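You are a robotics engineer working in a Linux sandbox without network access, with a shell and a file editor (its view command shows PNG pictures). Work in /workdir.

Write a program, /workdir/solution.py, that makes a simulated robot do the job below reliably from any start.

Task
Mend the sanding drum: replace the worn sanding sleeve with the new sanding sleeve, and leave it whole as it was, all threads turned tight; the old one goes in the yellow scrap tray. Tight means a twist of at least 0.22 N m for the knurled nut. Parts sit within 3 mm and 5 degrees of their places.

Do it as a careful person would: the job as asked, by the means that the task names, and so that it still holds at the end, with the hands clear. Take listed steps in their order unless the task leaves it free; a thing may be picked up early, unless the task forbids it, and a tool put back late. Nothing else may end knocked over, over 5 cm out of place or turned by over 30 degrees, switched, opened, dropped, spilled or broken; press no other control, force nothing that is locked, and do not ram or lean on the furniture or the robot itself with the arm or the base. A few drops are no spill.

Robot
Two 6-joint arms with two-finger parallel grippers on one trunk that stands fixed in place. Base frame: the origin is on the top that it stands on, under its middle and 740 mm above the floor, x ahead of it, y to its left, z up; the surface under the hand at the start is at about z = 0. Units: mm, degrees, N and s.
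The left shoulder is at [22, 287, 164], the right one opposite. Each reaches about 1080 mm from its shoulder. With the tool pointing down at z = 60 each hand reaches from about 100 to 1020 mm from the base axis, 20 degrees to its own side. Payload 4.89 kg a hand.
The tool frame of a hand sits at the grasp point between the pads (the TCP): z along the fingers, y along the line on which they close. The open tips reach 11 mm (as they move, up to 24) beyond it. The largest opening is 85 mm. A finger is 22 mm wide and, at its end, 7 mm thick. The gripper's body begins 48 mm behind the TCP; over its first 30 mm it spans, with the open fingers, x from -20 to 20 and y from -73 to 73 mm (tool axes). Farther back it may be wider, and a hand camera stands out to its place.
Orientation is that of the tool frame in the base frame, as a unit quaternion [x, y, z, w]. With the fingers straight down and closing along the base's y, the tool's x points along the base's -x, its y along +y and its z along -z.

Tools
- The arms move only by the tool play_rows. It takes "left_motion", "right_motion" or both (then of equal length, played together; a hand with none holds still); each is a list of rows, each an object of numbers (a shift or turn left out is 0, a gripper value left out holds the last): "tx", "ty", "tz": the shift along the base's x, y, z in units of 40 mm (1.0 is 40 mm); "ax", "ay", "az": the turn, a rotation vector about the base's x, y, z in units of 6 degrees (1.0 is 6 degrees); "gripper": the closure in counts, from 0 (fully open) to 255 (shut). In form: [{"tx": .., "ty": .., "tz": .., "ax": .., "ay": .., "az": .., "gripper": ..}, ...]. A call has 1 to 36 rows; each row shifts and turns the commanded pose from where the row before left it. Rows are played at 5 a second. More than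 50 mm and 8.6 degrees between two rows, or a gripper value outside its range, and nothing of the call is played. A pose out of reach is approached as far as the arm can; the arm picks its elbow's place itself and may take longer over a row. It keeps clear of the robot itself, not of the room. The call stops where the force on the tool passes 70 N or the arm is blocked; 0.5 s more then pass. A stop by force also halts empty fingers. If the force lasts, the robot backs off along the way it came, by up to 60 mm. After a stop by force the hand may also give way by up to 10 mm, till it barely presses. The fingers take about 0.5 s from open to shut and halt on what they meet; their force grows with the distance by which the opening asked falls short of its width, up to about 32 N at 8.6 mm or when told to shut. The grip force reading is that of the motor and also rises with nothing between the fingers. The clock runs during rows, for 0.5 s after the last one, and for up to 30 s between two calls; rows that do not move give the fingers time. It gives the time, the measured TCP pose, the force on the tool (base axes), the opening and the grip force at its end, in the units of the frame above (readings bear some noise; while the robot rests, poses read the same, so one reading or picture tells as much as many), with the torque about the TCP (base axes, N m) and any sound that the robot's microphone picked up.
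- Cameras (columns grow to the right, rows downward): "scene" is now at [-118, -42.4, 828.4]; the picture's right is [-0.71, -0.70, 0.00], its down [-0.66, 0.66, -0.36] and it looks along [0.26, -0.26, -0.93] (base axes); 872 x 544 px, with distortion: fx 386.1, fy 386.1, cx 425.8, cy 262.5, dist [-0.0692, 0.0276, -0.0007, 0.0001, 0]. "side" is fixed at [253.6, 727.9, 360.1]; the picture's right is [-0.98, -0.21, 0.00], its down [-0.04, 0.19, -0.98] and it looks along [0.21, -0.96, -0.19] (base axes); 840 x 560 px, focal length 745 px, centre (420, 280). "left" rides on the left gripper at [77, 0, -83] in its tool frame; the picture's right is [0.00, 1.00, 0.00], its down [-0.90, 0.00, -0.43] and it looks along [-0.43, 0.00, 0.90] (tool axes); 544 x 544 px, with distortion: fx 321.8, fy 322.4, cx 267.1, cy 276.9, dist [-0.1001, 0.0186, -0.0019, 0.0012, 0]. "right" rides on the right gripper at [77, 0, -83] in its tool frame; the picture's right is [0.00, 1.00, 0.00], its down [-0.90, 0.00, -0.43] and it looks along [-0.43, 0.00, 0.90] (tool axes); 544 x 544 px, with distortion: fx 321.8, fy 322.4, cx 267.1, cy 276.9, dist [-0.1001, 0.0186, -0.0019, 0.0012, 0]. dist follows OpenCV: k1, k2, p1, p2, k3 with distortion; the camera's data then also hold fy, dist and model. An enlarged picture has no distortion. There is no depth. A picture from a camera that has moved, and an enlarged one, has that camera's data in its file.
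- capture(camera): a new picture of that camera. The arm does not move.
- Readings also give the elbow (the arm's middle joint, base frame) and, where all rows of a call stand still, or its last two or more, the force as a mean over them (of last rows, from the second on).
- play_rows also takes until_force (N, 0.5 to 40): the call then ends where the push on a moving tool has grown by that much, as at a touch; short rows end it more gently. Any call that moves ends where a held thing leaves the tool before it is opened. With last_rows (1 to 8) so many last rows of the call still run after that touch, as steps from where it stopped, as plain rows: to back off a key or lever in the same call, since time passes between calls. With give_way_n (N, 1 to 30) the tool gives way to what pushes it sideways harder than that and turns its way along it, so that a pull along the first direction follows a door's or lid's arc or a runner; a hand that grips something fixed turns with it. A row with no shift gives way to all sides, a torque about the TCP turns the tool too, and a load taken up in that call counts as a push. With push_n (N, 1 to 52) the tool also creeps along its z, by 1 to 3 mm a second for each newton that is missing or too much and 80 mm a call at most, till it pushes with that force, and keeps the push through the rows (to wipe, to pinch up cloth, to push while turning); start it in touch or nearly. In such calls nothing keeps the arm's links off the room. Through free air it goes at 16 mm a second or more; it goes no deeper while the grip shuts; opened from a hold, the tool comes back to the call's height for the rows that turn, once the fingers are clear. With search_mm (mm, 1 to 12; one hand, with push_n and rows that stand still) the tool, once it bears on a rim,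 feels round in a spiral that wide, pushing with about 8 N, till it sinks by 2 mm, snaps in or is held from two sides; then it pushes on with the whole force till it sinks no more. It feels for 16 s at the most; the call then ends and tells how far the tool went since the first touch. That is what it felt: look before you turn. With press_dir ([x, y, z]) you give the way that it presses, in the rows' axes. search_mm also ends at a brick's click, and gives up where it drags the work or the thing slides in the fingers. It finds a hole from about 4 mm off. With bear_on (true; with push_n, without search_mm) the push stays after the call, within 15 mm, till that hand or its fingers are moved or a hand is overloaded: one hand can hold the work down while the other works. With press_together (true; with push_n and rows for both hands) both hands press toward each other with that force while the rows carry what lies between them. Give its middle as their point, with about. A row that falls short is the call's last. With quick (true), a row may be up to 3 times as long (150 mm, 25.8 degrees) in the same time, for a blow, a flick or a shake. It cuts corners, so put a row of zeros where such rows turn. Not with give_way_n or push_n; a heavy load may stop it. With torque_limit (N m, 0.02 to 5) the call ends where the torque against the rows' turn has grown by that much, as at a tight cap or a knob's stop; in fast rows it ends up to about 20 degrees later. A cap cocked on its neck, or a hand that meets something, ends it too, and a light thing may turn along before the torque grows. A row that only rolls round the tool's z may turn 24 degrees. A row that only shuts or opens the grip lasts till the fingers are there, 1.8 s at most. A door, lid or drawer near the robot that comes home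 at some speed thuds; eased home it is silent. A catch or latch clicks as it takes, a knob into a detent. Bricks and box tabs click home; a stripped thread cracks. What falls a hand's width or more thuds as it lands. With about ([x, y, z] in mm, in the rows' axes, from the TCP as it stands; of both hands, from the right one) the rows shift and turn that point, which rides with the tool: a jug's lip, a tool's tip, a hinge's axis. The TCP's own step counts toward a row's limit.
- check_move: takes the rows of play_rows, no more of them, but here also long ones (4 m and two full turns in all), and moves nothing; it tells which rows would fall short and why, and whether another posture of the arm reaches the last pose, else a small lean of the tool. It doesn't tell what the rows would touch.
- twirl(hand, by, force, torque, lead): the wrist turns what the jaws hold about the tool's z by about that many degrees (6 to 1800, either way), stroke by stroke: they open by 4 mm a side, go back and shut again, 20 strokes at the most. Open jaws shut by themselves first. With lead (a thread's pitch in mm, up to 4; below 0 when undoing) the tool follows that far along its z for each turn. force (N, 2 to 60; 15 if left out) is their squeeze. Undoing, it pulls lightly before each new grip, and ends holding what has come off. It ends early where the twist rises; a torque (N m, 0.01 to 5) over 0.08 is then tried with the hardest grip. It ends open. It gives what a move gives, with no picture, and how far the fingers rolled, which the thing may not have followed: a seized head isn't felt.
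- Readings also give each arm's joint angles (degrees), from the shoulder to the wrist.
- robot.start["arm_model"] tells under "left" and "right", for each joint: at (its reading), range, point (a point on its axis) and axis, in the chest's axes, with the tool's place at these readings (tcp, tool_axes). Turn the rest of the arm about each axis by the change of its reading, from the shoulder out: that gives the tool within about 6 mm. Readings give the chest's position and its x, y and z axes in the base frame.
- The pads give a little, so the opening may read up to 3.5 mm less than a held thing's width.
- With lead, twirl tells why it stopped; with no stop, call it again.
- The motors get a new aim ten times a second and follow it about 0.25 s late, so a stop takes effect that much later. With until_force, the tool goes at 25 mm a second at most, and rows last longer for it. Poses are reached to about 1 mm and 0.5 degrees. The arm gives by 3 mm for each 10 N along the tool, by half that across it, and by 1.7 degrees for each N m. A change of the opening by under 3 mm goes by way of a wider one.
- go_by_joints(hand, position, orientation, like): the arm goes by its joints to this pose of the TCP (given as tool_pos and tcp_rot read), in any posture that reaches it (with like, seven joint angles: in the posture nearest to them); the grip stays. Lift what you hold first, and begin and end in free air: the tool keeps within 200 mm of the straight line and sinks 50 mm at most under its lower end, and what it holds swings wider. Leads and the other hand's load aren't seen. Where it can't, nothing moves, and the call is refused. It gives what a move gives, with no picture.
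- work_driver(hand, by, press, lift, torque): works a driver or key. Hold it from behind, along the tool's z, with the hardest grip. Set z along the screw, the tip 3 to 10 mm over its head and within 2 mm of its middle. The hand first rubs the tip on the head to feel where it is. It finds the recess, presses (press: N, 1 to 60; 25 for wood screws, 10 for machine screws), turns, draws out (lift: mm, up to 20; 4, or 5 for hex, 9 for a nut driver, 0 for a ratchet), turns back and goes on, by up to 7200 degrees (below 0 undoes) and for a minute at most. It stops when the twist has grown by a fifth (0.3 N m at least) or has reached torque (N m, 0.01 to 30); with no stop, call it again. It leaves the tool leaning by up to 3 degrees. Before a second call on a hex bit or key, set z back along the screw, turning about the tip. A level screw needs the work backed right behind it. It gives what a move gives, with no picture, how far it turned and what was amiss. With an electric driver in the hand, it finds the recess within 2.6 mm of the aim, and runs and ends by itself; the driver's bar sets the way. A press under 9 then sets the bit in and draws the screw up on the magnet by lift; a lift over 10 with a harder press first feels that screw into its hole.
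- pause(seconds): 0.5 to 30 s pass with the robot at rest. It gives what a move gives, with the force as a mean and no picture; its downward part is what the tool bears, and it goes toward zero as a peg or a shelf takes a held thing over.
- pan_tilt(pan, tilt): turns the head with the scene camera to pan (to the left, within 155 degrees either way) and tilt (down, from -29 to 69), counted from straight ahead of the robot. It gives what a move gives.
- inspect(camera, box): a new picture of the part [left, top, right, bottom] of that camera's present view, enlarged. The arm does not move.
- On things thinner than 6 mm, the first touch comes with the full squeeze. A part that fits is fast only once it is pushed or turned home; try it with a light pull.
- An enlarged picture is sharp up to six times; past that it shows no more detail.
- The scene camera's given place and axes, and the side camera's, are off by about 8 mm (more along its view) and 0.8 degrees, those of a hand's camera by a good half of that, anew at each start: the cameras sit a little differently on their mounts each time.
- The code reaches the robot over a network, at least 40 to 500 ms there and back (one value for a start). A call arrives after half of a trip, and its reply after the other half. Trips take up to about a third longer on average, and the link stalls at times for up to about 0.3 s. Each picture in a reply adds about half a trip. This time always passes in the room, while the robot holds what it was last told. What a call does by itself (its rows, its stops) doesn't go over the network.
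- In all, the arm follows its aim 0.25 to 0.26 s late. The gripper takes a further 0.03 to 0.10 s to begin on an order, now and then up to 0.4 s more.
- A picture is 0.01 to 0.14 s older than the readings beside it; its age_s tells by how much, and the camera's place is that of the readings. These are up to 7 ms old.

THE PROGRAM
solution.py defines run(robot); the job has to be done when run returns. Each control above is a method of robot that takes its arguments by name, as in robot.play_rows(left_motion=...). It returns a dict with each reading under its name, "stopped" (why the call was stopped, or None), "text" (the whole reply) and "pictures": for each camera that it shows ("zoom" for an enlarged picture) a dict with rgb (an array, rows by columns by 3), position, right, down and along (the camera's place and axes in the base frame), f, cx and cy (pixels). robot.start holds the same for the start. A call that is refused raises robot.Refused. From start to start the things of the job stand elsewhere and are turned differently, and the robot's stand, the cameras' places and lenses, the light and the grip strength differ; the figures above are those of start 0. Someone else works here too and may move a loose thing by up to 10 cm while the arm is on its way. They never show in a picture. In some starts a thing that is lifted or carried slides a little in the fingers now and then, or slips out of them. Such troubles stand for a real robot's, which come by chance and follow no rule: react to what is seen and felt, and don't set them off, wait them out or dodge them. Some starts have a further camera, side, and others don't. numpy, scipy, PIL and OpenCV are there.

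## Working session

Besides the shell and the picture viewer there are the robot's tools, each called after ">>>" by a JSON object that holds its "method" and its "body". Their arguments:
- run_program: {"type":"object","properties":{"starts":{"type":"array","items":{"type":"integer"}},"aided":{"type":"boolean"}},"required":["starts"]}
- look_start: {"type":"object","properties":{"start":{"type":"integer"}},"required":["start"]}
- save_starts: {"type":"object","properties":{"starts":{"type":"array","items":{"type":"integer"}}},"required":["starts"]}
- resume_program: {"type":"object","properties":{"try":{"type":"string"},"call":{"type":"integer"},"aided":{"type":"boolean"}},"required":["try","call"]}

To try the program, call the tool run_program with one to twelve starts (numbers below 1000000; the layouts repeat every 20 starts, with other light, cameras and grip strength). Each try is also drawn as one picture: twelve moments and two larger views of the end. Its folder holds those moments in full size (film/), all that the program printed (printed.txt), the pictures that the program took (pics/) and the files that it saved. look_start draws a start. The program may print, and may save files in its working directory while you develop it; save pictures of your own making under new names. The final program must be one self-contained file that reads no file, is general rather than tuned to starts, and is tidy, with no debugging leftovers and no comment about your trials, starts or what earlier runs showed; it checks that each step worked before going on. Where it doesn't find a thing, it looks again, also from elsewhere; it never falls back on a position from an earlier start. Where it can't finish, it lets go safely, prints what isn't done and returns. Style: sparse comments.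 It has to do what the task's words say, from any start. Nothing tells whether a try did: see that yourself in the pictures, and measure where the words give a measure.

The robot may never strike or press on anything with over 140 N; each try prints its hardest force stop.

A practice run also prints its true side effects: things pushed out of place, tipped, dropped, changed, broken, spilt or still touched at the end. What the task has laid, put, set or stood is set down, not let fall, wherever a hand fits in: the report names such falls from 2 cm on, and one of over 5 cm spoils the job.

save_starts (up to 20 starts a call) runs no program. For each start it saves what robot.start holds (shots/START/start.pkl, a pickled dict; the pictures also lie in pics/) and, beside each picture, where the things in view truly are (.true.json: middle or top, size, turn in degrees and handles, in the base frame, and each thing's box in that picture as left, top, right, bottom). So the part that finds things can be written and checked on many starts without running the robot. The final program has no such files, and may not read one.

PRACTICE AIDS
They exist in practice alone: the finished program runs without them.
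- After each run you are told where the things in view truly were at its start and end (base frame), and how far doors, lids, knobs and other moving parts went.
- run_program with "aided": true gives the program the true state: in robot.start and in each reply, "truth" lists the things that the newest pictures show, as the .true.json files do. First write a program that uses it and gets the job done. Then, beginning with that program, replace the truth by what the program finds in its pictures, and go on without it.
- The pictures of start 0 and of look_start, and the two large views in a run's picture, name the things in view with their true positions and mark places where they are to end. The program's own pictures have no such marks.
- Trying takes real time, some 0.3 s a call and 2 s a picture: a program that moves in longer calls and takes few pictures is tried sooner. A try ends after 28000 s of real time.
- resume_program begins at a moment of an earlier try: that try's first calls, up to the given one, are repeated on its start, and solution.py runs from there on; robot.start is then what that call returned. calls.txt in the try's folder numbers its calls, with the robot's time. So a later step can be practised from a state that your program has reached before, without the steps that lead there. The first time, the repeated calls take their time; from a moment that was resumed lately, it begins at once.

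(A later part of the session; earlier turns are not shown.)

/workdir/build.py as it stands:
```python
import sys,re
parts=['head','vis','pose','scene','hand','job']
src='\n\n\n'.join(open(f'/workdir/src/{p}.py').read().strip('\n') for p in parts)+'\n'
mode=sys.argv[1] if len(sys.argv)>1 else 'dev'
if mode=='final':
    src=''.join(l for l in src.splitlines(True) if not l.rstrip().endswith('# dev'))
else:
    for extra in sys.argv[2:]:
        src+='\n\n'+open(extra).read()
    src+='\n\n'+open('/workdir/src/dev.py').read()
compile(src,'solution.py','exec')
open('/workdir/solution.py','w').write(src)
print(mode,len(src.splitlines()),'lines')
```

```bash
cd /workdir; cat src/pose.py src/scene.py src/hand.py
```

```text
def resting_height(part, ups):
    """The height of a part's middle over what bears it, for each way that its top points."""
    return part.radius * np.hypot(ups[..., 0], ups[..., 1]) + part.height / 2 * np.abs(ups[..., 2])


def outline(part, along, off):
    """Rims and sides as (radius, angles, heights, shown), seen from so far along and off the part's axis."""
    (outer, _, _), (bore, _, _) = part.rings
    top, full = part.height / 2, np.radians(np.arange(-174, 180, 12))[None]
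    low = COLLAR_HEIGHT - top if part is NUT else -top
    lines = [(bore, full[:, ::2], top, along > top), (bore, full[:, ::2], -top, along < -top)]
    for radius, start, end, shown in [(outer, low, top, True)] + [(COLLAR_RADIUS, -top, low, along < low)] * (part is NUT):
        graze = np.arccos(np.minimum(radius / off, 1))
        near_side, heights = np.abs(full) < graze, np.linspace(start + 2, end - 2, int((end - start) / 9) + 2)
        lines += [(radius, full, start, shown & (near_side | (along < start))),
                  (radius, full, end, shown & (near_side | (along > end))),
                  (radius, graze, heights, shown & (graze > 0)), (radius, -graze, heights, shown & (graze > 0))]
    return lines


def outline_scores(view, field, part, middles, ups):
    """For each pose, how well the picture's edges follow the part's outline."""
    sight = view.origin - middles
    along = (sight * ups).sum(1, keepdims=True)
    across = sight - along * ups
    off = np.linalg.norm(across, axis=1, keepdims=True)
    frames = np.stack([across / off, np.cross(ups, across / off), ups], 1)
    ways, fits = [], []
    for radius, angles, heights, shown in outline(part, along, off):
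        local = np.stack(np.broadcast_arrays(radius * np.cos(angles), radius * np.sin(angles), heights), -1)
        pixels = view.project(middles[:, None] + local @ frames)
        steps = np.gradient(pixels[..., 1] + 1j * pixels[..., 0], axis=1) + 1e-9
        u, v = np.clip(np.round(pixels), 0, np.array(field.shape[::-1]) - 1).astype(int).transpose(2, 0, 1)
        ways.append(steps ** 2 / np.abs(steps) * shown)
        fits.append(-(field[v, u] * steps.conj() / steps).real)
    ways, fits = np.hstack(ways), np.hstack(fits)
    length = np.abs(ways).sum(1)
    mean = (fits * np.abs(ways)).sum(1) / length
    # One long straight edge suits a good share of any outline, and must not count.
    return mean - 0.7 * np.abs(((fits - mean[:, None]) * ways).sum(1)) / length


def fit_poses(views, part, spots, step, count):
    """The best poses (score, middle, way of the top) of a part that rests any way up near one of these spots."""
    fields = [np.pad(edge_field(view.rgb)[1:-1, 1:-1], 1) for view in views]
    random = np.random.default_rng(0)

    def scores(feet, ups, blur):
        middles, total = feet + resting_height(part, ups)[:, None] * [0, 0, 1], 0
        for view, field in zip(views, fields):
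            sigma = np.clip(blur / view.pixel_size(middles.mean(0)), 0.6, 4)
            soft = cv2.GaussianBlur(np.dstack([field.real, field.imag]), (0, 0), sigma) @ [1, 1j]
            total += outline_scores(view, soft, part, middles, ups)
        return total / len(views)

    def refine(foot, up):
        feet, ups = foot[None], up[None]
        for spread in np.geomspace(1, 0.12, 9):
            pick = random.integers(len(ups), size=300)
            ups = ups[pick] + random.normal(0, 0.15 * spread, (300, 3))
            ups /= np.linalg.norm(ups, axis=1, keepdims=True)
            feet = feet[pick] + random.normal(0, 0.7 * step * spread, (300, 3))
            feet[:, 2] = np.clip(feet[:, 2], foot[2] - 2, foot[2] + 14)
            fits = scores(feet, ups, spread * step / 2)
            best = np.argsort(-fits)[:12]
            feet, ups = feet[best], ups[best]
        return fits.max(), feet[0] + [0, 0, resting_height(part, ups[0])], ups[0]

    ways = [(0, 0)] + [(22, turn) for turn in range(0, 360, 60)] + [(90, turn) for turn in range(0, 180, 20)]
    ways = Rot.from_euler("yz", ways, degrees=True).apply([0, 0, 1])
    sides = [ways, -ways] if part is NUT else [ways]
    rough = np.array([[scores(spots, np.tile(up, (len(spots), 1)), step / 2) for up in side] for side in sides])
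    found = []
    for _ in range(count):
        near = np.linalg.norm(spots - spots[rough.max((0, 1)).argmax()], axis=1) < part.radius
        seeds = [(spots[near][fits[way].argmax()], side[way])
                 for side, fits in zip(sides, rough[..., near]) for way in np.argsort(-fits.max(1))[:2]]
        found.append(max((refine(*seed) for seed in seeds), key=lambda pose: pose[0]))
        rough[..., near] = -1
    return sorted(found, key=lambda pose: -pose[0])
def hue_sat_val(colour, grey):
    """Colours judged against the grey of the bench, whose value becomes 1."""
    scaled = (np.asarray(colour, np.float32) / grey).astype(np.float32)
    hsv = cv2.cvtColor(scaled.reshape(-1, 1, 3), cv2.COLOR_RGB2HSV).reshape(scaled.shape)
    return hsv[..., 0], hsv[..., 1], hsv[..., 2]


def blobs(view, mask, z):
    """Outlines of the mask's patches on the level z, the largest first."""
    mask = cv2.morphologyEx(mask.astype(np.uint8), cv2.MORPH_OPEN, np.ones((3, 3)))
    found = []
    for contour in cv2.findContours(mask, cv2.RETR_EXTERNAL, cv2.CHAIN_APPROX_NONE)[0]:
        if len(contour) > 20:
            pixels = contour[:, 0]
            outline = view.on_plane(pixels, z).astype(np.float32)
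            whole = pixels.min() > 1 and (pixels.max(0) < np.array(mask.shape[::-1]) - 2).all()
            if np.abs(outline).max() < 900:
                found.append((cv2.contourArea(outline), outline, whole))
    return sorted(found, key=lambda blob: -blob[0])


def box_of(outline):
    """Middle, half sides (the longer first) and the direction of the longer one."""
    centre, sides, angle = cv2.minAreaRect(outline)
    if sides[0] < sides[1]:
        sides, angle = sides[::-1], angle + 90
    return np.array(centre), np.array(sides) / 2, (angle + 90) % 180 - 90


def find_tray(view, grey):
    hue, sat, val = hue_sat_val(view.rgb, grey)
    for area, outline, whole in blobs(view, (hue > 36) & (hue < 62) & (sat > 0.55) & (val > 0.3), 22):
        centre, half, angle = box_of(outline)
        if whole and area > 6000 and 55 < half[0] < 90 and 42 < half[1] < 72:
            return Block(centre, half, angle, 0, 30)
    return None


def find_leaflet(view):
    """The foot of the leaflet is a long straight step from the bench up to white."""
    step, best = 3.0, (0, None)
    grid = level_grid((0, 0), 0, 480, step)
    for angle in np.arange(-24, 24.1, 1.5):
        points = about_z(angle).apply(grid[80:-80].reshape(-1, 3)) + [480, 0, 0]
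        points = points.reshape(-1, grid.shape[1], 3)
        colour, seen = view.sample(points)
        white = np.log(np.maximum(colour.min(2), 0.6 * np.median(view.rgb)))
        rise = np.clip(white[2:] - white[:-2], 0, 0.4) * (seen[2:] & seen[:-2])
        score = cv2.blur(rise, (int(400 / step), 1), borderType=cv2.BORDER_CONSTANT)
        i, j = np.unravel_index(score.argmax(), score.shape)
        if score[i, j] > best[0]:
            j = int(np.flatnonzero(score[i] > 0.95 * score[i, j]).mean())
            best = (score[i].max(), Leaflet(points[i + 1, j, :2], angle))
    return best[1] if best[0] > 0.16 else None


def blue_share(view, grey, points):
    hue, sat, _ = hue_sat_val(view.sample(points)[0], grey)
    return np.mean((hue > 190) & (hue < 245) & (sat > 0.15))


def find_base(view, grey, axis):
    plate = np.array([(x, y, BASE_TOP) for x in range(-54, 55, 4) for y in range(-38, 39, 4)], float)
    angle = max(range(0, 180, 2), key=lambda angle: blue_share(view, grey, about_z(angle).apply(plate) + [*axis, 0]))
    return Block(axis, np.array([55, 40]), angle, 0, BASE_TOP + 2)


def find_drum(view, grey, leaflet):
    """The nut and the disc are rings at known heights, over a blue base."""
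    for xy, score in ring_peaks(view, STACK_RINGS, STACK_TOP, view.origin[:2] + [90, 0], 260, count=5):
        blue = blue_share(view, grey, circle(xy, BASE_TOP, 36))
        note("drum?", xy, score, blue)  # dev
        if score > LEAST_SCORE and blue > 0.2 and leaflet.gap(np.r_[xy, 0]) > 20:
            return xy
    return None


def looks_like(view, grey, part, xy, top):
    """Whether the colours of a round thing suit the part."""
    if part in SLEEVES:
        hue, sat, _ = hue_sat_val(view.sample(circle(xy, top, 26.5))[0], grey)
        rim = np.mean(((hue < 50) | (hue > 345)) & (sat > 0.12))
        wall = np.vstack([circle(xy, top - depth, 27.5) for depth in (12, 25, 38)])
        facing = wall[((view.origin - wall)[:, :2] * (wall[:, :2] - xy)).sum(1) > 27.5 * 35]
        if len(facing) < 24:
            note("   rim", rim)  # dev
            return rim > 0.5
        hue, sat, _ = hue_sat_val(view.sample(facing)[0], grey)
        red = np.mean(((hue < 20) | (hue > 340)) & (sat > 0.45))
        note("   rim", rim, "red", red)  # dev
        return rim > 0.5 and (red > 0.3) == (part is NEW)
    face = np.vstack([circle(xy, top, part.radius * share) for share in (0.55, 0.8)])
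    hue, sat, val = (np.median(c) for c in hue_sat_val(view.sample(face)[0], grey))
    note("   hsv", hue, sat, val)  # dev
    brass = 25 < hue < 75 and sat > 0.3
    return (brass or val > 1.3) if part is NUT else (not brass and val > 0.35)


def hand_points(width):
    """The undersides of fingers, knuckles, body and camera, from the TCP, for the hand at no yaw."""
    slabs = ((-11, 11, width / 2 + 8, -20), (-14, 14, width / 2 + 22, 12), (-20, 20, 73, 38),
             (-42, 42, 45, 60), (-112, 70, 28, 66))
    return np.array([(x, y, z) for back, front, side, z in slabs
                     for x in np.linspace(back, front, int((front - back) / 9) + 2)
                     for y in np.linspace(-side, side, int(side / 4.5) + 2)])


def wrist_points(tcp, turn):
    """The middles of the left arm's wrist links, which are about 110 mm thick."""
    back = turn.apply([0, 0, 1])
    wrist = tcp + 242 * back
    side = np.cross([0, 0, 1], wrist - [*LEFT_BASE, 0]) / distance(wrist, LEFT_BASE)
    link = np.cross(back, side)
    link *= 100 / np.linalg.norm(link)
    return np.array([tcp + 180 * back, wrist, wrist + link, wrist + link + 130 * side])


def yaws_at(tcp, step):
    """The yaws that the left wrist allows at this place."""
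    bearing = np.arctan2(tcp[1] - LEFT_BASE[1], tcp[0] - LEFT_BASE[0])
    middle = np.degrees(bearing + np.arcsin(min(130 / distance(tcp, LEFT_BASE), 1)))
    return [yaw for yaw in range(-270, 181, step) if abs(yaw - middle) < STROKE / 2 - 5]


class Block(namedtuple("Block", "centre half angle rounding top")):
    """An upright box or cylinder on the bench."""

    def gap(self, points):
        q = np.abs((points[..., :2] - self.centre) @ about_z(self.angle).as_matrix()[:2, :2]) - self.half
        side = np.linalg.norm(np.maximum(q, 0), axis=-1) + np.minimum(q.max(-1), 0) - self.rounding
        over = points[..., 2] - self.top
        return np.hypot(np.maximum(side, 0), np.maximum(over, 0)) + np.minimum(np.maximum(side, over), 0)

    def walls(self):
        turn = about_z(self.angle).as_matrix()[:2, :2]
        return [self._replace(centre=self.centre + turn @ (way * (self.half - 2)), half=np.where(way, 2, self.half))
                for way in np.array([(1, 0), (-1, 0), (0, 1), (0, -1)])]


class Leaflet(namedtuple("Leaflet", "foot angle")):
    """A board that leans away from the robot."""

    def local(self, points):
        return (points[..., :2] - self.foot) @ about_z(self.angle).as_matrix()[:2, :2]

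    def ahead(self, points):
        return points[..., 2] * np.sin(LEAFLET_LEAN) - self.local(points)[..., 0] * np.cos(LEAFLET_LEAN)

    def gap(self, points):
        beside = np.abs(self.local(points)[..., 1]) - 235
        return np.maximum(np.maximum(self.ahead(points), beside), points[..., 2] - 275)


def post(xy, radius, top):
    return Block(np.array(xy, float), np.zeros(2), 0, radius, top)


ROBOT_PARTS = [post((0, 0), 75, 900), post(RIGHT_BASE, 100, 900), post((-28, -314), 90, 900)]
def row(shift=(0, 0, 0), turn=(0, 0, 0), width=None):
    values = dict(zip(("tx", "ty", "tz", "ax", "ay", "az"), np.r_[np.divide(shift, 40), np.divide(turn, 6)].tolist()))
    if width is not None:
        values["gripper"] = int(np.clip(round((85 - width) * 3), 0, 255))
    return values


def rows_shutting(part):
    """The fingers meet the part softly before they squeeze."""
    return [row(width=2 * part.radius + gap) for gap in (3.4, 0, -3.4)] + [row(width=0)]


def about_z(degrees):
    return Rot.from_euler("z", degrees, degrees=True)


def attitude(yaw, tilt):
    return Rot.from_euler("yz", [tilt, yaw], degrees=True)


def distance(a, b):
    """How far apart two places are, seen from above."""
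    return float(np.hypot(a[0] - b[0], a[1] - b[1]))


class Hand:
    """One arm and the pose that it was last told: aim, yaw (not wrapped) and lean from straight down.

    tilt is the lean that is wanted, about the line on which the fingers close; above 0 it lifts the camera.
    """

    def __init__(self, robot, side):
        self.robot, self.side, self.reply = robot, side, robot.start
        self.sense, self.tilt = 1 if side == "right" else -1, 0
        self.sync()

    def reading(self, name):
        return np.array(self.reply[f"{self.side}_{name}"], float)

    @property
    def pos(self):
        return self.reading("tool_pos")

    @property
    def rot(self):
        return Rot.from_quat(self.reading("tcp_rot"))

    @property
    def width(self):
        return float(self.reading("grip_width"))

    @property
    def squeeze(self):
        return float(self.reading("finger_force"))

    def sync(self):
        joints, turn = self.reading("joint angles"), self.rot * DOWN.inv()
        rough = self.sense * (joints[0] - joints[-1])
        self.aim = self.pos
        self.yaw = rough + (turn.as_euler("xyz", degrees=True)[2] - rough + 180) % 360 - 180
        self.lean = (about_z(-self.yaw) * turn).as_rotvec(degrees=True)

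    def roll_range(self):
        middle = self.sense * self.reading("joint angles")[0]
        return middle - STROKE / 2, middle + STROKE / 2

    def rows_to(self, goal, step=40.0, width=None, swing=0.0):
        """Rows along a straight line, which also bring the tool to its tilt."""
        shift = np.asarray(goal, float) - self.aim
        before = about_z(self.yaw) * Rot.from_rotvec(self.lean, degrees=True)
        turn = (attitude(self.yaw + swing, self.tilt) * before.inv()).as_rotvec(degrees=True)
        count = int(max(np.linalg.norm(shift) / step, np.linalg.norm(turn) / 6)) + 1
        self.aim, self.yaw, self.lean = np.array(goal, float), self.yaw + swing, np.array([0.0, self.tilt, 0.0])
        return [row(shift / count, turn / count, width)] * count

    def rows_tilting(self, tilt):
        self.tilt = tilt
        return self.rows_to(self.aim)

    def rows_rolling(self, yaw, rise=0.0):
        count = int(np.ceil(abs(yaw - self.yaw) / 23.9))
        rows = [row((0, 0, rise / count), (0, 0, (yaw - self.yaw) / count)) for _ in range(count)]
        self.aim, self.yaw = self.aim + [0, 0, rise if count else 0], yaw
        return rows

    def can_play(self, rows):
        runs = [(step, len(list(same))) for step, same in groupby(rows)]
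        long_rows = [{key: value * count for key, value in step.items()} for step, count in runs]
        text = self.robot.check_move(**{self.side + "_motion": long_rows})["text"]
        note("check", text[:200])  # dev
        return "every row is in reach" in text

    def play(self, rows, **options):
        """Returns why the rows were stopped, or None."""
        for first in range(0, len(rows), 36):
            self.reply = self.robot.play_rows(**{self.side + "_motion": rows[first:first + 36]}, **options)
            stopped = self.reply["stopped"]
            if stopped or "push_n" in options or "out of reach" in self.reply["text"]:
                self.sync()
            if stopped and "left the tool" in stopped:
                raise Trouble("the part slipped out of the fingers")
            if stopped:
                return stopped
        return None

    def play_free(self, rows):
        """Rows through free air, which end at rest."""
        goal = self.aim
        stopped = self.play(rows + [row(), row()])
        miss = np.linalg.norm(self.pos - goal)
        if miss > 3:
            note("miss", self.pos - goal)  # dev
            self.sync()
        if stopped or miss > 20:
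            raise Trouble(f"the arm did not get there ({stopped or 'it fell short'})")

    def go(self, goal, width=None):
        self.play_free(self.rows_to(goal, width=width))

    def settle(self, goal):
        for _ in range(3):
            miss = np.asarray(goal) - self.pos
            if np.abs(miss).max() < 0.55:
                return
            self.play(self.rows_to(self.aim + np.clip(0.8 * miss, -4, 4)) + [row()])

    def feel(self, z, force):
        """Go straight up or down to this height; True if something was met on the way."""
        return bool(self.play(self.rows_to([*self.aim[:2], z], step=4.0) + [row()], until_force=force))

    def grip(self, width):
        self.play([row(width=width)])

    def twirl(self, **options):
        self.reply = self.robot.twirl(hand=self.side, **options)
        self.sync()
        return self.reply["stopped"] or ""
```

```bash
cd /workdir; sed -n 1,330p src/job.py
```

```text
class Job:
    def __init__(self, robot):
        self.robot = robot
        self.hand = Hand(robot, "left")
        self.lens, self.mount, self.grey = None, np.zeros(6), None
        self.axis = self.base = self.tray = self.leaflet = None
        self.places = {}  # the middle of each part's underside
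        self.taken = []  # spots that looked free and were not
        self.held, self.held_at = None, None  # the part in the fingers, and its underside from the TCP
        self.sleeve_squeeze = SLEEVE_SQUEEZE

    # Seeing

    def look(self):
        pic = dict(self.robot.capture(camera="left")["pictures"]["left"])
        if self.lens is None:
            self.lens = self.hand.rot.inv().apply(pic["position"] - self.hand.pos)
        # The tool's own reading gives the camera's place in the frame that the arm moves in.
        pic["position"] = self.hand.pos + self.hand.rot.apply(self.lens)
        keep(self, pic)  # dev
        return View(pic, self.mount)

    def lookouts(self, near=None):
        """Wide views of the bench, the first one from over the given place."""
        poses = LOOKOUTS if near is None else ((np.clip(near[0], 230, 420), np.clip(near[1], -260, 200), 330),) + LOOKOUTS
        for pose in poses:
            self.travel(pose, 0)
            yield self.look()

    def on_drum(self, place):
        return place[2] > 30

    def floor_at(self, xy):
        return TRAY_FLOOR if self.tray.gap(np.r_[xy[:2], -50]) < 0 else 0.0

    def unclaimed(self, part, spots):
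        known = [self.axis] + [place[:2] for other, place in self.places.items() if other is not part]
        return (np.linalg.norm(spots[..., None, :2] - known, axis=-1).min(-1) > 20) & (self.leaflet.gap(spots) > 5)

    def spot_on_bench(self, view, part, near, reach, unless=()):
        top = self.floor_at(near) + part.height
        for xy, score in ring_peaks(view, part.rings, top, near[:2], reach, count=6):
            place = np.r_[xy, self.floor_at(xy)]
            hidden = post(self.axis, 18, STACK_TOP).gap(np.linspace(view.origin, [*xy, top], 100)).min() < 0
            free = not hidden and self.unclaimed(part, place) and all(distance(xy, p) > 20 for p in unless)
            if score > LEAST_SCORE:  # dev
                note("bench?", part.name, xy, score, free)  # dev
            if score > LEAST_SCORE and free and looks_like(view, self.grey, part, xy, top):
                return place
        return None

    def spot_on_drum(self, view, part):
        tops = part.height + np.arange(part.seat - 5, SPINDLE_TOP + 3, 0.75)
        top, score = ring_height(view, part.rings, self.axis, tops)
        under = top - part.height
        note("drum?", part.name, "over seat", under - part.seat, score)  # dev
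        if score > LEAST_SCORE and under > part.seat - 2.5 and looks_like(view, self.grey, part, self.axis, top):
            return np.r_[self.axis, part.seat if under < part.seat + 4.6 else under]
        return None

    def search(self, part, last, unless):
        for view in self.lookouts(last):
            place = self.spot_on_bench(view, part, view.origin + [80, 0, 0], 250, unless)
            if place is not None:
                return place
        raise Trouble(f"the {part.name} is nowhere to be seen")

    def locate(self, part):
        """Bring the open hand over the part, wherever it is now."""
        place, misses = self.places[part], []
        for _ in range(8):
            yaw = 0 if self.on_drum(place) else self.best_yaw(part, place, 1)
            if yaw is None:
                raise Trouble(f"the {part.name} is hemmed in")
            self.travel(place + [0, 0, part.height + HOVER], yaw, 85)
            view = self.look()
            seen = self.spot_on_drum(view, part) if self.on_drum(place) else self.spot_on_bench(view, part, place, 25)
            if seen is None:
                misses.append(place)
                place = self.search(part, place, misses)
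                continue
            self.places[part] = seen
            if np.linalg.norm(seen - place) < 8:
                return seen
            place = seen
        raise Trouble(f"the {part.name} was not found")

    def locate_tray(self):
        for view in self.lookouts(self.tray.centre):
            tray = find_tray(view, self.grey)
            note("tray", tray)  # dev
            if tray:
                self.tray = tray
                return
        raise Trouble("the scrap tray is nowhere to be seen")

    def check_hold(self):
        """See that the part still sits in the fingers as it was gripped."""
        part = self.held
        under = self.hand.pos + self.held_at
        found = ring_peaks(self.look(), part.rings, under[2] + part.height, under[:2], 8)
        note("hold", part.name, [(xy - under[:2], score) for xy, score in found])  # dev
        if not self.holding(part):
            raise Trouble(f"the {part.name} is not in the fingers")
        if not found or found[0][1] < LEAST_SCORE or distance(found[0][0], under) > 3:
            raise Trouble(f"the {part.name} has slid in the fingers")

    # Finding room

    def obstacles(self, without):
        things = [self.leaflet, self.base, *self.tray.walls(), post(self.axis, 28, RUBBER_TOP), post(self.axis, 6, SPINDLE_TOP)]
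        return things + [post(p[:2], part.radius, p[2] + part.height) for part, p in self.places.items() if part is not without]

    def room(self, part, tcp, yaw, tilt=0):
        """How far the open hand and its wrist stay from everything but this part."""
        turn, things = attitude(yaw, tilt), self.obstacles(part)
        points, wrist = turn.apply(hand_points(2 * part.radius + 18)) + tcp, wrist_points(tcp, turn)
        return min(*(thing.gap(points).min() for thing in things + ROBOT_PARTS),
                   *(thing.gap(wrist).min() - 55 for thing in things), wrist[:, 2].min() - 55)

    def best_yaw(self, part, place, least_room, tilt=0):
        """A yaw in reach that leaves room round the part at this place, or None."""
        tcp = place - self.held_at if self.held else place + [0, 0, part.hold]
        rooms = {yaw: self.room(part, tcp, yaw, tilt) for yaw in yaws_at(tcp, 15)}
        ranked = sorted(rooms, key=lambda yaw: abs(yaw) / 60 - min(rooms[yaw], 22))
        return next((yaw for yaw in ranked if rooms[yaw] > least_room and self.in_reach(tcp, yaw, tilt)), None)

    def in_reach(self, goal, yaw, tilt):
        return self.hand.can_play(self.route(copy(self.hand), goal, yaw, None, tilt))

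    def free_spot(self, part, tilt=0):
        """A place on the bench near the hand, well apart from everything else, and the hand's yaw there."""
        spots = level_grid((300, 0), 0, 300, 10).reshape(-1, 3)
        reach = np.linalg.norm(spots[:, :2] - LEFT_BASE, axis=1)
        spots = spots[(spots[:, 0] > 130) & (self.leaflet.ahead(spots) > 0) & (reach > 280) & (reach < 760)]
        things = [*self.obstacles(part), *ROBOT_PARTS, *self.taken, self.tray, post(self.axis, 68, BASE_TOP)]
        gaps = np.min([thing.gap(spots) for thing in things], 0) - part.radius
        costs = np.linalg.norm(spots[:, :2] - self.hand.pos[:2], axis=1) + 4 * np.maximum(50 - gaps, 0)
        costs += np.maximum(200 - spots[:, 0], 0)
        for spot in spots[gaps > 12][np.argsort(costs[gaps > 12])]:
            yaw = self.best_yaw(part, spot, 15, tilt)
            if yaw is not None:
                return spot, yaw
        raise Trouble(f"there is no room for the {part.name}")

    # Handling

    def route(self, hand, goal, yaw, width, tilt):
        """Rows that go upright over everything on the bench, and roll where the camera is farther from the robot."""
        rows, step = [], 24 if self.held else 40
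        if distance(hand.aim, goal) > 12 or abs(yaw - hand.yaw) > 5 or tilt != hand.tilt:
            level = max(CLEAR, SPINDLE_TOP + 14 - self.held_at[2] if self.held else 0, min(hand.aim[2], goal[2]))
            while self.leaflet and self.leaflet.gap(np.linspace([*hand.aim[:2], level - 48], [*goal[:2], level - 48])).min() < 70:
                level += 20
            here, there = (min(thing.gap(np.array(p)) for thing in ROBOT_PARTS) for p in (hand.aim, goal))
            both = np.intersect1d(yaws_at(hand.aim, 1), yaws_at(goal, 1))
            on_the_way = np.clip(yaw if here > there else hand.yaw, both[0], both[-1])
            if hand.aim[2] < level - 2:
                rows += hand.rows_to([*hand.aim[:2], level], step)
            rows += hand.rows_tilting(0) + hand.rows_rolling(on_the_way)
            rows += hand.rows_to([*goal[:2], max(level, goal[2])], step, width)
            rows += hand.rows_rolling(yaw) + hand.rows_tilting(tilt)
        return rows + hand.rows_to(goal, step, width)

    def travel(self, goal, yaw, width=None, tilt=0):
        self.hand.play_free(self.route(self.hand, goal, yaw, width, tilt))

    def holding(self, part):
        return abs(self.hand.width - 2 * part.radius + 1) < 3.5 and self.hand.squeeze > 2

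    def pinch(self, part, force):
        """Shut the fingers on the part with about this force."""
        hand, width = self.hand, 2 * part.radius - 1.3 - force / 3.7
        for _ in range(6):
            hand.play([row(width=width), row()])
            if 0.75 * force < hand.squeeze < 1.4 * force or abs(hand.width - width) < 0.3:
                return
            width -= np.clip((force - hand.squeeze) / 6, -1, 1)

    def grasp(self, part):
        hand = self.hand
        place = self.places[part]
        grasp = place + [0, 0, part.hold]
        hand.go([*grasp[:2], hand.aim[2]], width=2 * part.radius + 18)
        if hand.feel(grasp[2] + 1, 6):
            raise Trouble(f"the fingers met something beside the {part.name}")
        hand.settle(grasp)
        found = ring_peaks(self.look(), part.rings, place[2] + part.height, grasp[:2], 8)
        note("between", part.name, [(xy - grasp[:2], score) for xy, score in found])  # dev
        if not found or found[0][1] < LEAST_SCORE or distance(found[0][0], grasp) > 4:
            raise Trouble(f"the {part.name} is not between the fingers")
        self.close_on(part, place[2])

    def close_on(self, part, underside):
        hand = self.hand
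        if part in SLEEVES:
            # A harder grip would clamp the sleeve to the rubber drum.
            self.pinch(part, self.sleeve_squeeze)
        else:
            hand.play(rows_shutting(part))
        if not self.holding(part):
            raise Trouble(f"the fingers missed the {part.name}")
        self.held, self.held_at = part, np.array([0, 0, underside - hand.pos[2]])

    def release(self):
        hand, part = self.hand, self.held
        under = hand.pos + self.held_at
        on_axis = distance(under, self.axis) < 8 and self.on_drum(under)
        self.places[part] = np.r_[self.axis, under[2]] if on_axis else np.r_[under[:2], self.floor_at(under)]
        self.held = None
        hand.grip(2 * part.radius + 16)
        hand.go([*hand.aim[:2], under[2] + part.height + HOVER])

    def lift_off_drum(self):
        for force in (8, 12, 16):
            if not self.hand.feel(SPINDLE_TOP + 15 - self.held_at[2], force):
                return
        raise Trouble(f"the {self.held.name} does not come off")

    def set_down(self, spot, yaw, tilt=0):
        hand, part = self.hand, self.held
        rest = spot[2] - self.held_at[2]
        self.travel([*spot[:2], rest + 60], yaw, tilt=tilt)
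        for _ in range(3):
            if not hand.feel(rest - 6, 3) or hand.pos[2] < rest + 3:
                break
        self.look()  # dev
        if hand.pos[2] > rest + 15:
            self.taken.append(post(spot[:2], 40, 50))
            raise Trouble(f"something is in the way of the {part.name}")
        if not self.holding(part):
            raise Trouble(f"the {part.name} is not in the fingers")
        self.release()

    def let_go(self):
        """After trouble: put down what is still held, and rise."""
        hand, part = self.hand, self.held
        hand.play([row(), row()])
        if part and self.holding(part):
            under = hand.pos + self.held_at
            if distance(under, self.axis) < 8 and self.on_drum(under) and under[2] < SPINDLE_TOP - 4:
                hand.feel(part.seat - self.held_at[2], 5)
                self.release()
            else:
                self.set_down(*self.free_spot(part))
        elif part:
            self.places[part] = np.r_[hand.pos[:2], 0]
        self.held = None
        hand.grip(min(hand.width + 16, 85) if hand.squeeze > 2 else hand.width)
        hand.go([*hand.aim[:2], max(hand.aim[2], CLEAR)])

    # Parts that fell

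    def guesses(self, part):
        yield self.places[part]
        for first in self.lookouts(self.places[part]):
            spots = level_grid(self.hand.aim, 0, 220, 5).reshape(-1, 3)
            self.hand.go(self.hand.aim + [0, 80, 0])
            views = [first, self.look()]
            spots = spots[views[0].sample(spots)[1] & views[1].sample(spots)[1] & self.unclaimed(part, spots)]
            poses = fit_poses(views, part, spots, 5, 4)
            note("wide", poses)  # dev
            yield from (middle for score, middle, _ in poses[:2] if score > 0.38)

    def find_pose(self, part):
        """The middle of a part that lies any way up, and the way its top points."""
        for guess in self.guesses(part):
            spots = level_grid(guess, 0, 24, 3).reshape(-1, 3)
            spots, views = spots[self.unclaimed(part, spots)], []
            for yaw in (0, 90, -110):
                self.travel([np.clip(guess[0], 200, 460), np.clip(guess[1], -290, 220), CLEAR], yaw, 85)
                views.append(self.look())
            for score, middle, up in fit_poses(views, part, spots, 3, min(len(spots), 1)):
                note("pose", part.name, score, middle, up)  # dev
                if score > 0.42 and self.unclaimed(part, middle):
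                    return middle, up if part is NUT or up[2] > 0 else -up
        raise Trouble(f"the {part.name} is nowhere to be seen")

    def righting_grips(self, part, middle, up):
        """Ways (TCP, yaw, tilt) to grip the part, each with the turn to give it then, the best first."""
        ways = []
        for top, yaw, tilt in product([up] if part is NUT else [up, -up], yaws_at(middle, 5), TILTS):
            x, y, z = about_z(-yaw).apply(top)
            if abs(y) > 0.15 or z < -0.4 and part is not NUT:
                continue
            tcp = middle + attitude(yaw, tilt).apply([0, 0, 12])
            tips = 21 * np.cos(np.radians(tilt)) + 11 * abs(np.sin(np.radians(tilt)))
            tcp[2] = max(tcp[2], self.floor_at(middle) + tips + 2)
            room = self.room(part, tcp, yaw, tilt)
            # A part that is nearly upright drops onto its face; one that is upside down goes onto its side first.
            most = 70 if z > -0.4 else 85
            turn = -np.clip(np.degrees(np.arctan2(x, z)), -most, most)
            merit = min(room, 12) - abs(tilt) / 8 - 20 * abs(y)
            if room > -3:
                fits = TILTS[0] <= tilt + turn <= TILTS[-1]
                ways.append((merit, tcp, yaw, tilt, turn) if fits else (merit - 12, tcp, yaw, tilt, 0))
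        return [way[1:] for way in sorted(ways, key=lambda way: -way[0])]

    def stand_up(self, part, middle, up):
        hand = self.hand
        way = next((way for way in self.righting_grips(part, middle, up)[:40] if self.in_reach(*way[:3])), None)
        if way is None:
            raise Trouble(f"the fingers cannot get at the {part.name}")
        tcp, yaw, tilt, turn = way
        note("way", way, self.room(part, *way[:3]))  # dev
        self.travel(tcp + [0, 0, HOVER], yaw, 2 * part.radius + 18, tilt)
        if hand.feel(tcp[2], 6) and hand.pos[2] > tcp[2] + 6:
            raise Trouble(f"the fingers met something beside the {part.name}")
        self.look()  # dev
        righting = attitude(yaw, turn) * about_z(-yaw)
        underside = righting.apply(middle - hand.pos)[2] - resting_height(part, righting.apply(up))
        self.close_on(part, hand.pos[2] + underside)
        self.set_down(*self.free_spot(part, tilt + turn), tilt + turn)

    def rescue(self, part):
        """After trouble the part may lean, lie on its side or be hemmed in: see that it stands free."""
        self.travel([*self.axis, part.seat + part.height + HOVER + 20], 0, 85)
        place = self.spot_on_drum(self.look(), part)
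        if place is not None:
            self.places[part] = place
            return
        for _ in range(5):
            middle, up = self.find_pose(part)
            place = self.places[part] = np.r_[middle[:2], self.floor_at(middle)]
            flat = up[2] > 0.995 and middle[2] < place[2] + part.height / 2 + 3
            if flat and self.best_yaw(part, place, 5) is not None:
                return
            self.taken.append(post(place[:2], 5, 0))
            self.stand_up(part, middle, up)
        raise Trouble(f"the {part.name} does not stay upright")
```

```bash
cd /workdir; sed -n 330,547p src/job.py; cat src/dev.py
```

```text
        raise Trouble(f"the {part.name} does not stay upright")

    # The nut

    def unscrew(self):
        """Turn the gripped nut stroke by stroke until it lifts."""
        hand = self.hand
        low, high = hand.roll_range()
        for _ in range(10):
            hand.play([row(width=46)] + hand.rows_rolling(low) + rows_shutting(NUT))
            if not self.holding(NUT):
                raise Trouble("the fingers missed the nut")
            turned = hand.aim + [0, 0, PITCH * STROKE / 360]
            if hand.play(hand.rows_rolling(high, turned[2] - hand.aim[2]) + hand.rows_to(turned + [0, 0, 3.5]) + [row()]):
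                raise Trouble("the nut is stuck")
            note("lag", hand.aim[2] - hand.pos[2])  # dev
            if hand.aim[2] - hand.pos[2] < 1.5 and not hand.feel(turned[2] + 12, 8):
                return
            hand.play(hand.rows_to(turned))
        raise Trouble("the nut does not come loose")

    def start_thread(self):
        hand = self.hand
        for _ in range(3):
            low, high = hand.roll_range()
            if hand.yaw < high - 20:
                hand.play([row(width=46)] + hand.rows_rolling(high) + rows_shutting(NUT))
            hand.play(hand.rows_rolling(low, -PITCH * STROKE / 360), push_n=5)
            level = hand.pos[2]
            hand.play(hand.rows_to([*self.axis, level + 3]) + [row()])
            caught = hand.pos[2] < level + 1.5
            hand.play(hand.rows_to([*self.axis, level]))
            note("caught", caught, level)  # dev
            if caught:
                return
        raise Trouble("the nut's thread does not catch")

    def run_down(self):
        """Light strokes that end short of the seat, or where the nut begins to bear."""
        hand = self.hand
        low, high = hand.roll_range()
        lowest = NUT.seat + NUT.hold
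        for _ in range(int((hand.pos[2] + self.held_at[2] - NUT.seat) / (PITCH * STROKE / 360))):
            hand.play([row(width=44)] + hand.rows_rolling(high) + rows_shutting(NUT)[:2] + [row(width=29.7), row()])
            if hand.play(hand.rows_rolling(low, -min(PITCH * STROKE / 360, hand.aim[2] - lowest)), torque_limit=0.15):
                break

    # The steps

    def park_right_arm(self):
        """A wall on the right leaves that arm's elbow too little room, so it waits overhead."""
        right, left = Hand(self.robot, "right"), self.hand
        left.play_free(left.rows_to([*left.aim[:2], 400]) + left.rows_to([400, 160, 400]))
        right.go([430, -287, 520])
        right.tilt = -75
        right.play_free(right.rows_to([490, -287, 920]) + right.rows_to([380, 20, 930], swing=40 - right.yaw))

    def survey(self):
        for view in self.lookouts():
            self.grey = np.median(view.rgb[:300].reshape(-1, 3), 0)
            self.tray = self.tray or find_tray(view, self.grey)
            self.leaflet = self.leaflet or find_leaflet(view)
            if self.leaflet and self.axis is None:
                self.axis = find_drum(view, self.grey, self.leaflet)
            if self.tray and self.axis is not None:
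                break
        else:
            raise Trouble("the drum, the tray or the leaflet is not to be seen")
        sleeve = self.spot_on_bench(view, NEW, view.origin + [80, 0, 0], 280)
        self.places[NEW] = self.search(NEW, None, ()) if sleeve is None else sleeve
        note("survey", self.tray, self.leaflet, self.axis, self.places[NEW])  # dev

    def measure_drum(self):
        views = []
        for offset, yaw in (((0, 0, 160), 0), ((10, 45, 54), 0), ((10, -45, 54), 0), ((0, 0, 54), -120),
                            ((0, 0, 54), 0), ((0, 0, 54), 100), ((0, 0, 15), 100)):
            self.travel(np.r_[self.axis, STACK_TOP] + offset, yaw, 85)
            views.append(self.look())
        mount, self.axis, agreed = fit_mount(views, self.axis)
        if not agreed:
            raise Trouble("the views of the drum do not agree")
        self.mount = mount
        self.base = find_base(View(views[0].pic, mount), self.grey, self.axis)
        note("base", self.base)  # dev
        for part in (WORN, PLATE, DISC, NUT):
            self.places[part] = np.r_[self.axis, part.seat]

    def take_off(self, part):
        if self.on_drum(self.locate(part)):
            self.grasp(part)
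            if part is NUT:
                self.unscrew()
            self.lift_off_drum()
            self.look()  # dev
            self.set_down(*self.free_spot(part))
        self.locate(part)

    def scrap(self, sleeve):
        self.locate(sleeve)
        self.grasp(sleeve)
        if self.on_drum(self.places[sleeve]):
            self.hand.feel(sleeve.seat + 58 - self.held_at[2], 12)
            if not self.rubber_stayed():
                self.sleeve_squeeze *= 0.75
                raise Trouble("the rubber drum comes along with the sleeve")
            self.lift_off_drum()
        self.locate_tray()
        spot = np.r_[self.tray.centre, TRAY_FLOOR]
        yaw = self.best_yaw(sleeve, spot, 1)
        if yaw is None:
            raise Trouble("the scrap tray is out of reach")
        self.set_down(spot, yaw)
        self.locate(sleeve)
        self.locate_tray()
        if self.tray.gap(self.places[sleeve] - [0, 0, 50]) > -sleeve.radius + 6:
            raise Trouble("the worn sleeve is not in the tray")

    def rubber_stayed(self):
        view = self.look()
        wall = np.vstack([circle(self.axis, z, 25) for z in (50, 58, 66)])
        toward = (view.origin[:2] - self.axis) / distance(view.origin, self.axis)
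        _, sat, val = hue_sat_val(view.sample(wall[(wall[:, :2] - self.axis) @ toward > 21])[0], self.grey)
        note("rubber", np.percentile(val, [10, 50, 90]), np.percentile(sat, [10, 50, 90]))  # dev
        return np.mean(val < 0.6) > 0.7

    def slide_on(self):
        """Lower the held part over the spindle, feeling for the hole where it bears on a rim."""
        hand, part = self.hand, self.held
        mouth = RUBBER_TOP if part in SLEEVES else SPINDLE_TOP
        rest = (THREAD_START if part is NUT else part.seat) - self.held_at[2]
        above = np.r_[self.axis, mouth + 4] - self.held_at
        hand.go(above)
        hand.settle(above)
        for _ in range(3):
            hand.feel(rest - 4, 4)
            note("slide", part.name, hand.pos - [*self.axis, rest])  # dev
            if hand.pos[2] > rest + 2:
                hand.play([row(), row()], push_n=7, search_mm=4)
                note("searched", part.name, hand.pos - [*self.axis, rest], hand.lean)  # dev
            if hand.pos[2] < rest + (2 if part is NUT else 4):
                return
        raise Trouble(f"the {part.name} does not go on")

    def seated(self, part):
        place = self.locate(part)
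        return self.on_drum(place) and place[2] < (THREAD_START + 4 if part is NUT else part.seat + 1)

    def put_on(self, part):
        if not self.seated(part):
            self.grasp(part)
            self.travel(np.r_[self.axis, SPINDLE_TOP + 15] - self.held_at, 0)
            self.check_hold()
            if part is NUT:
                self.travel(self.hand.aim, self.hand.roll_range()[1])
            self.slide_on()
            if part is NUT:
                self.start_thread()
                self.run_down()
            self.release()
        if not self.seated(part):
            raise Trouble(f"the {part.name} is not on its seat")

    def tighten(self):
        hand = self.hand
        grasp = self.locate(NUT) + [0, 0, NUT.hold]
        hand.grip(48)
        hand.feel(grasp[2] + 1, 6)
        hand.settle(grasp)
        for torque in TORQUES:
            if "rose to the torque" in hand.twirl(by=720, force=15, torque=torque, lead=PITCH):
                break
        else:
            raise Trouble("the nut does not get tight")
        hand.go([*self.axis, STACK_TOP + HOVER])
        if self.locate(NUT)[2] != NUT.seat:
            raise Trouble("the nut binds above its seat")

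    def stand_clear(self):
        self.hand.go([*self.hand.aim[:2], 330])

    def persist(self, step, *parts):
        for attempt in range(TRIES):
            try:
                fell = self.held and not self.holding(self.held)
                if attempt:
                    self.let_go()
                if parts and (fell or attempt > 1):
                    self.rescue(*parts)
                return step(*parts)
            except Trouble as trouble:
                note("TROUBLE", step.__name__, trouble)  # dev
                if attempt == TRIES - 1:
                    raise


def run(robot):
    job = Job(robot)
    steps = [("move the right arm aside", job.park_right_arm),
             ("find the parts", job.survey),
             ("measure the drum", job.measure_drum),
             *((f"take off the {part.name}", job.take_off, part) for part in (NUT, DISC, PLATE)),
             ("put the worn sleeve in the tray", job.scrap, WORN),
             *((f"put on the {part.name}", job.put_on, part) for part in (NEW, PLATE, DISC, NUT)),
             ("tighten the nut", job.tighten),
             ("take the hand away", job.stand_clear)]
    for done, (_, step, *args) in enumerate(steps):
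        note("STEP", _)  # dev
        try:
            job.persist(step, *args)
        except (Trouble, robot.Refused) as trouble:
            try:
                job.let_go()
                job.stand_clear()
            except (Trouble, robot.Refused) as further:
                print(f"The hand could not be taken away: {further}.")
            print(f"Stopped: {trouble}. Not done: {', '.join(name for name, *_ in steps[done:])}.")
            return
    print("The new sleeve is on the drum, the nut is tight and the worn sleeve is in the tray.")
import pickle as _pickle, traceback as _tb
_LOG = []
_STATE = dict(calls=0, pics=[], truth=None, t=0)


def _fmt(x):
    if isinstance(x, (float, np.floating)):
        return f"{x:.2f}"
    if isinstance(x, np.ndarray):
        return _fmt(x.tolist())
    if isinstance(x, (list, tuple)):
        return "[" + " ".join(_fmt(v) for v in x) + "]"
    return str(x)


def note(*a):
    line = " ".join(_fmt(x) for x in a)
    with open("log.txt", "a") as f:
        f.write(line + "\n")
    if a[0] == "STEP":
        _STATE["step"] = a[1]
    if a[0] == "TROUBLE":
        print(f"#{_STATE['calls']} t={_STATE['t']}", line)


def keep(job, pic):
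    n = len(_STATE["pics"])
    _STATE["job"] = job
    _STATE["pics"].append(dict(pic={k: v for k, v in pic.items() if k != "rgb"}, mount=job.mount.copy(), tcp=job.hand.pos, yaw=job.hand.yaw,
                               held=job.held and job.held.name, held_at=job.held_at, truth=_STATE["truth"], call=_STATE["calls"], grey=job.grey, width=job.hand.width,
                               where=[f.name for f in _tb.extract_stack()[-5:-2]]))
    _pickle.dump(_STATE["pics"], open("views.pkl", "wb"))
    names = ("knurled nut", "guide disc", "pressure plate", "worn sanding sleeve", "new sanding sleeve", "rubber drum", "yellow scrap tray")
    note(f"PIC {n}", *[f"{t['name'].split()[0]}={t['centre']}/{t['yaw']}/{t['tilt']}".replace(".0", "").replace(" ", "") for t in _STATE["truth"] or [] if t["name"] in names])


class _Proxy:
    def __init__(self, robot):
        self._r, self.start, self.Refused = robot, robot.start, robot.Refused

    def __getattr__(self, name):
        def call(**k):
            r = getattr(self._r, name)(**k)
            _STATE["calls"] += 1
            if name in ("capture", "inspect"):
                _STATE["truth"] = r.get("truth")
            elif "left_tool_pos" in r:
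                _STATE["t"] = r["t"]
                e = np.round((Rot.from_quat(r["left_tcp_rot"]) * DOWN.inv()).as_euler("xyz", degrees=True), 1)
                f = lambda v: " ".join(map(str, v))
                skip = ("left_", "right_", "chest", "t:", "head", "right joints", "left joints", "stopped")
                extra = [l for l in r["text"].split("\n") if not l.startswith(skip)]
                opts = {a: (len(b) if "motion" in a else b) for a, b in k.items()}
                note(f"  #{_STATE['calls']} {name[:5]} {f(f'{a[:7]}={b}' for a, b in opts.items())} t={r['t']} p={f(r['left_tool_pos'])} e={f(e)} F={f(r['left_wrist_force'])} Mz={r['left_moment'][2]} w={r['left_grip_width']} ff={r['left_finger_force']}", (r["stopped"] or "")[:230], extra or "")
            return r
        return call


def _torque_test(job):
    R, robot = job.hand, job.robot
    R.go([*job.axis, 190], width=52); R.go([*job.axis, 141]); R.settle([*job.axis, 140])
    yaw = lambda: [t for t in robot.capture(camera="left")["truth"] if t["name"] == "knurled nut"][0]["yaw"]
    out = [yaw()]
    for limit in (0.22, 0.3, 0.4):
        R.play([row(width=46)] + R.rows_rolling(30) + [row(), row(width=0), row()])
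        stopped = R.play([row(turn=(0, 0, -3))] * 10, torque_limit=limit)
        R.sync()
        out.append((limit, bool(stopped), R.yaw - 30, yaw()))
    note("TORQUE", out)
    R.grip(55); R.go([*job.axis, 300])


_run = run


def run(robot):
    try:
        _run(_Proxy(robot))
        if "truth" in robot.start and _STATE.get("job") and _STATE["job"].places.get(NUT, [0, 0, 0])[2] == NUT.seat and _STATE.get("step") == "take the hand away":
            _torque_test(_STATE["job"])
    finally:
        print("t", _STATE["t"], "calls", _STATE["calls"])
```

```bash
cd /workdir; python3 build.py dev; ls runs | tail -12
```

```text
dev 1178 lines
022_start65
022_start66
022_start68
022_start74
023_start60
023_start61
023_start63
023_start64
023_start67
023_start69
023_start70
023_start71
```

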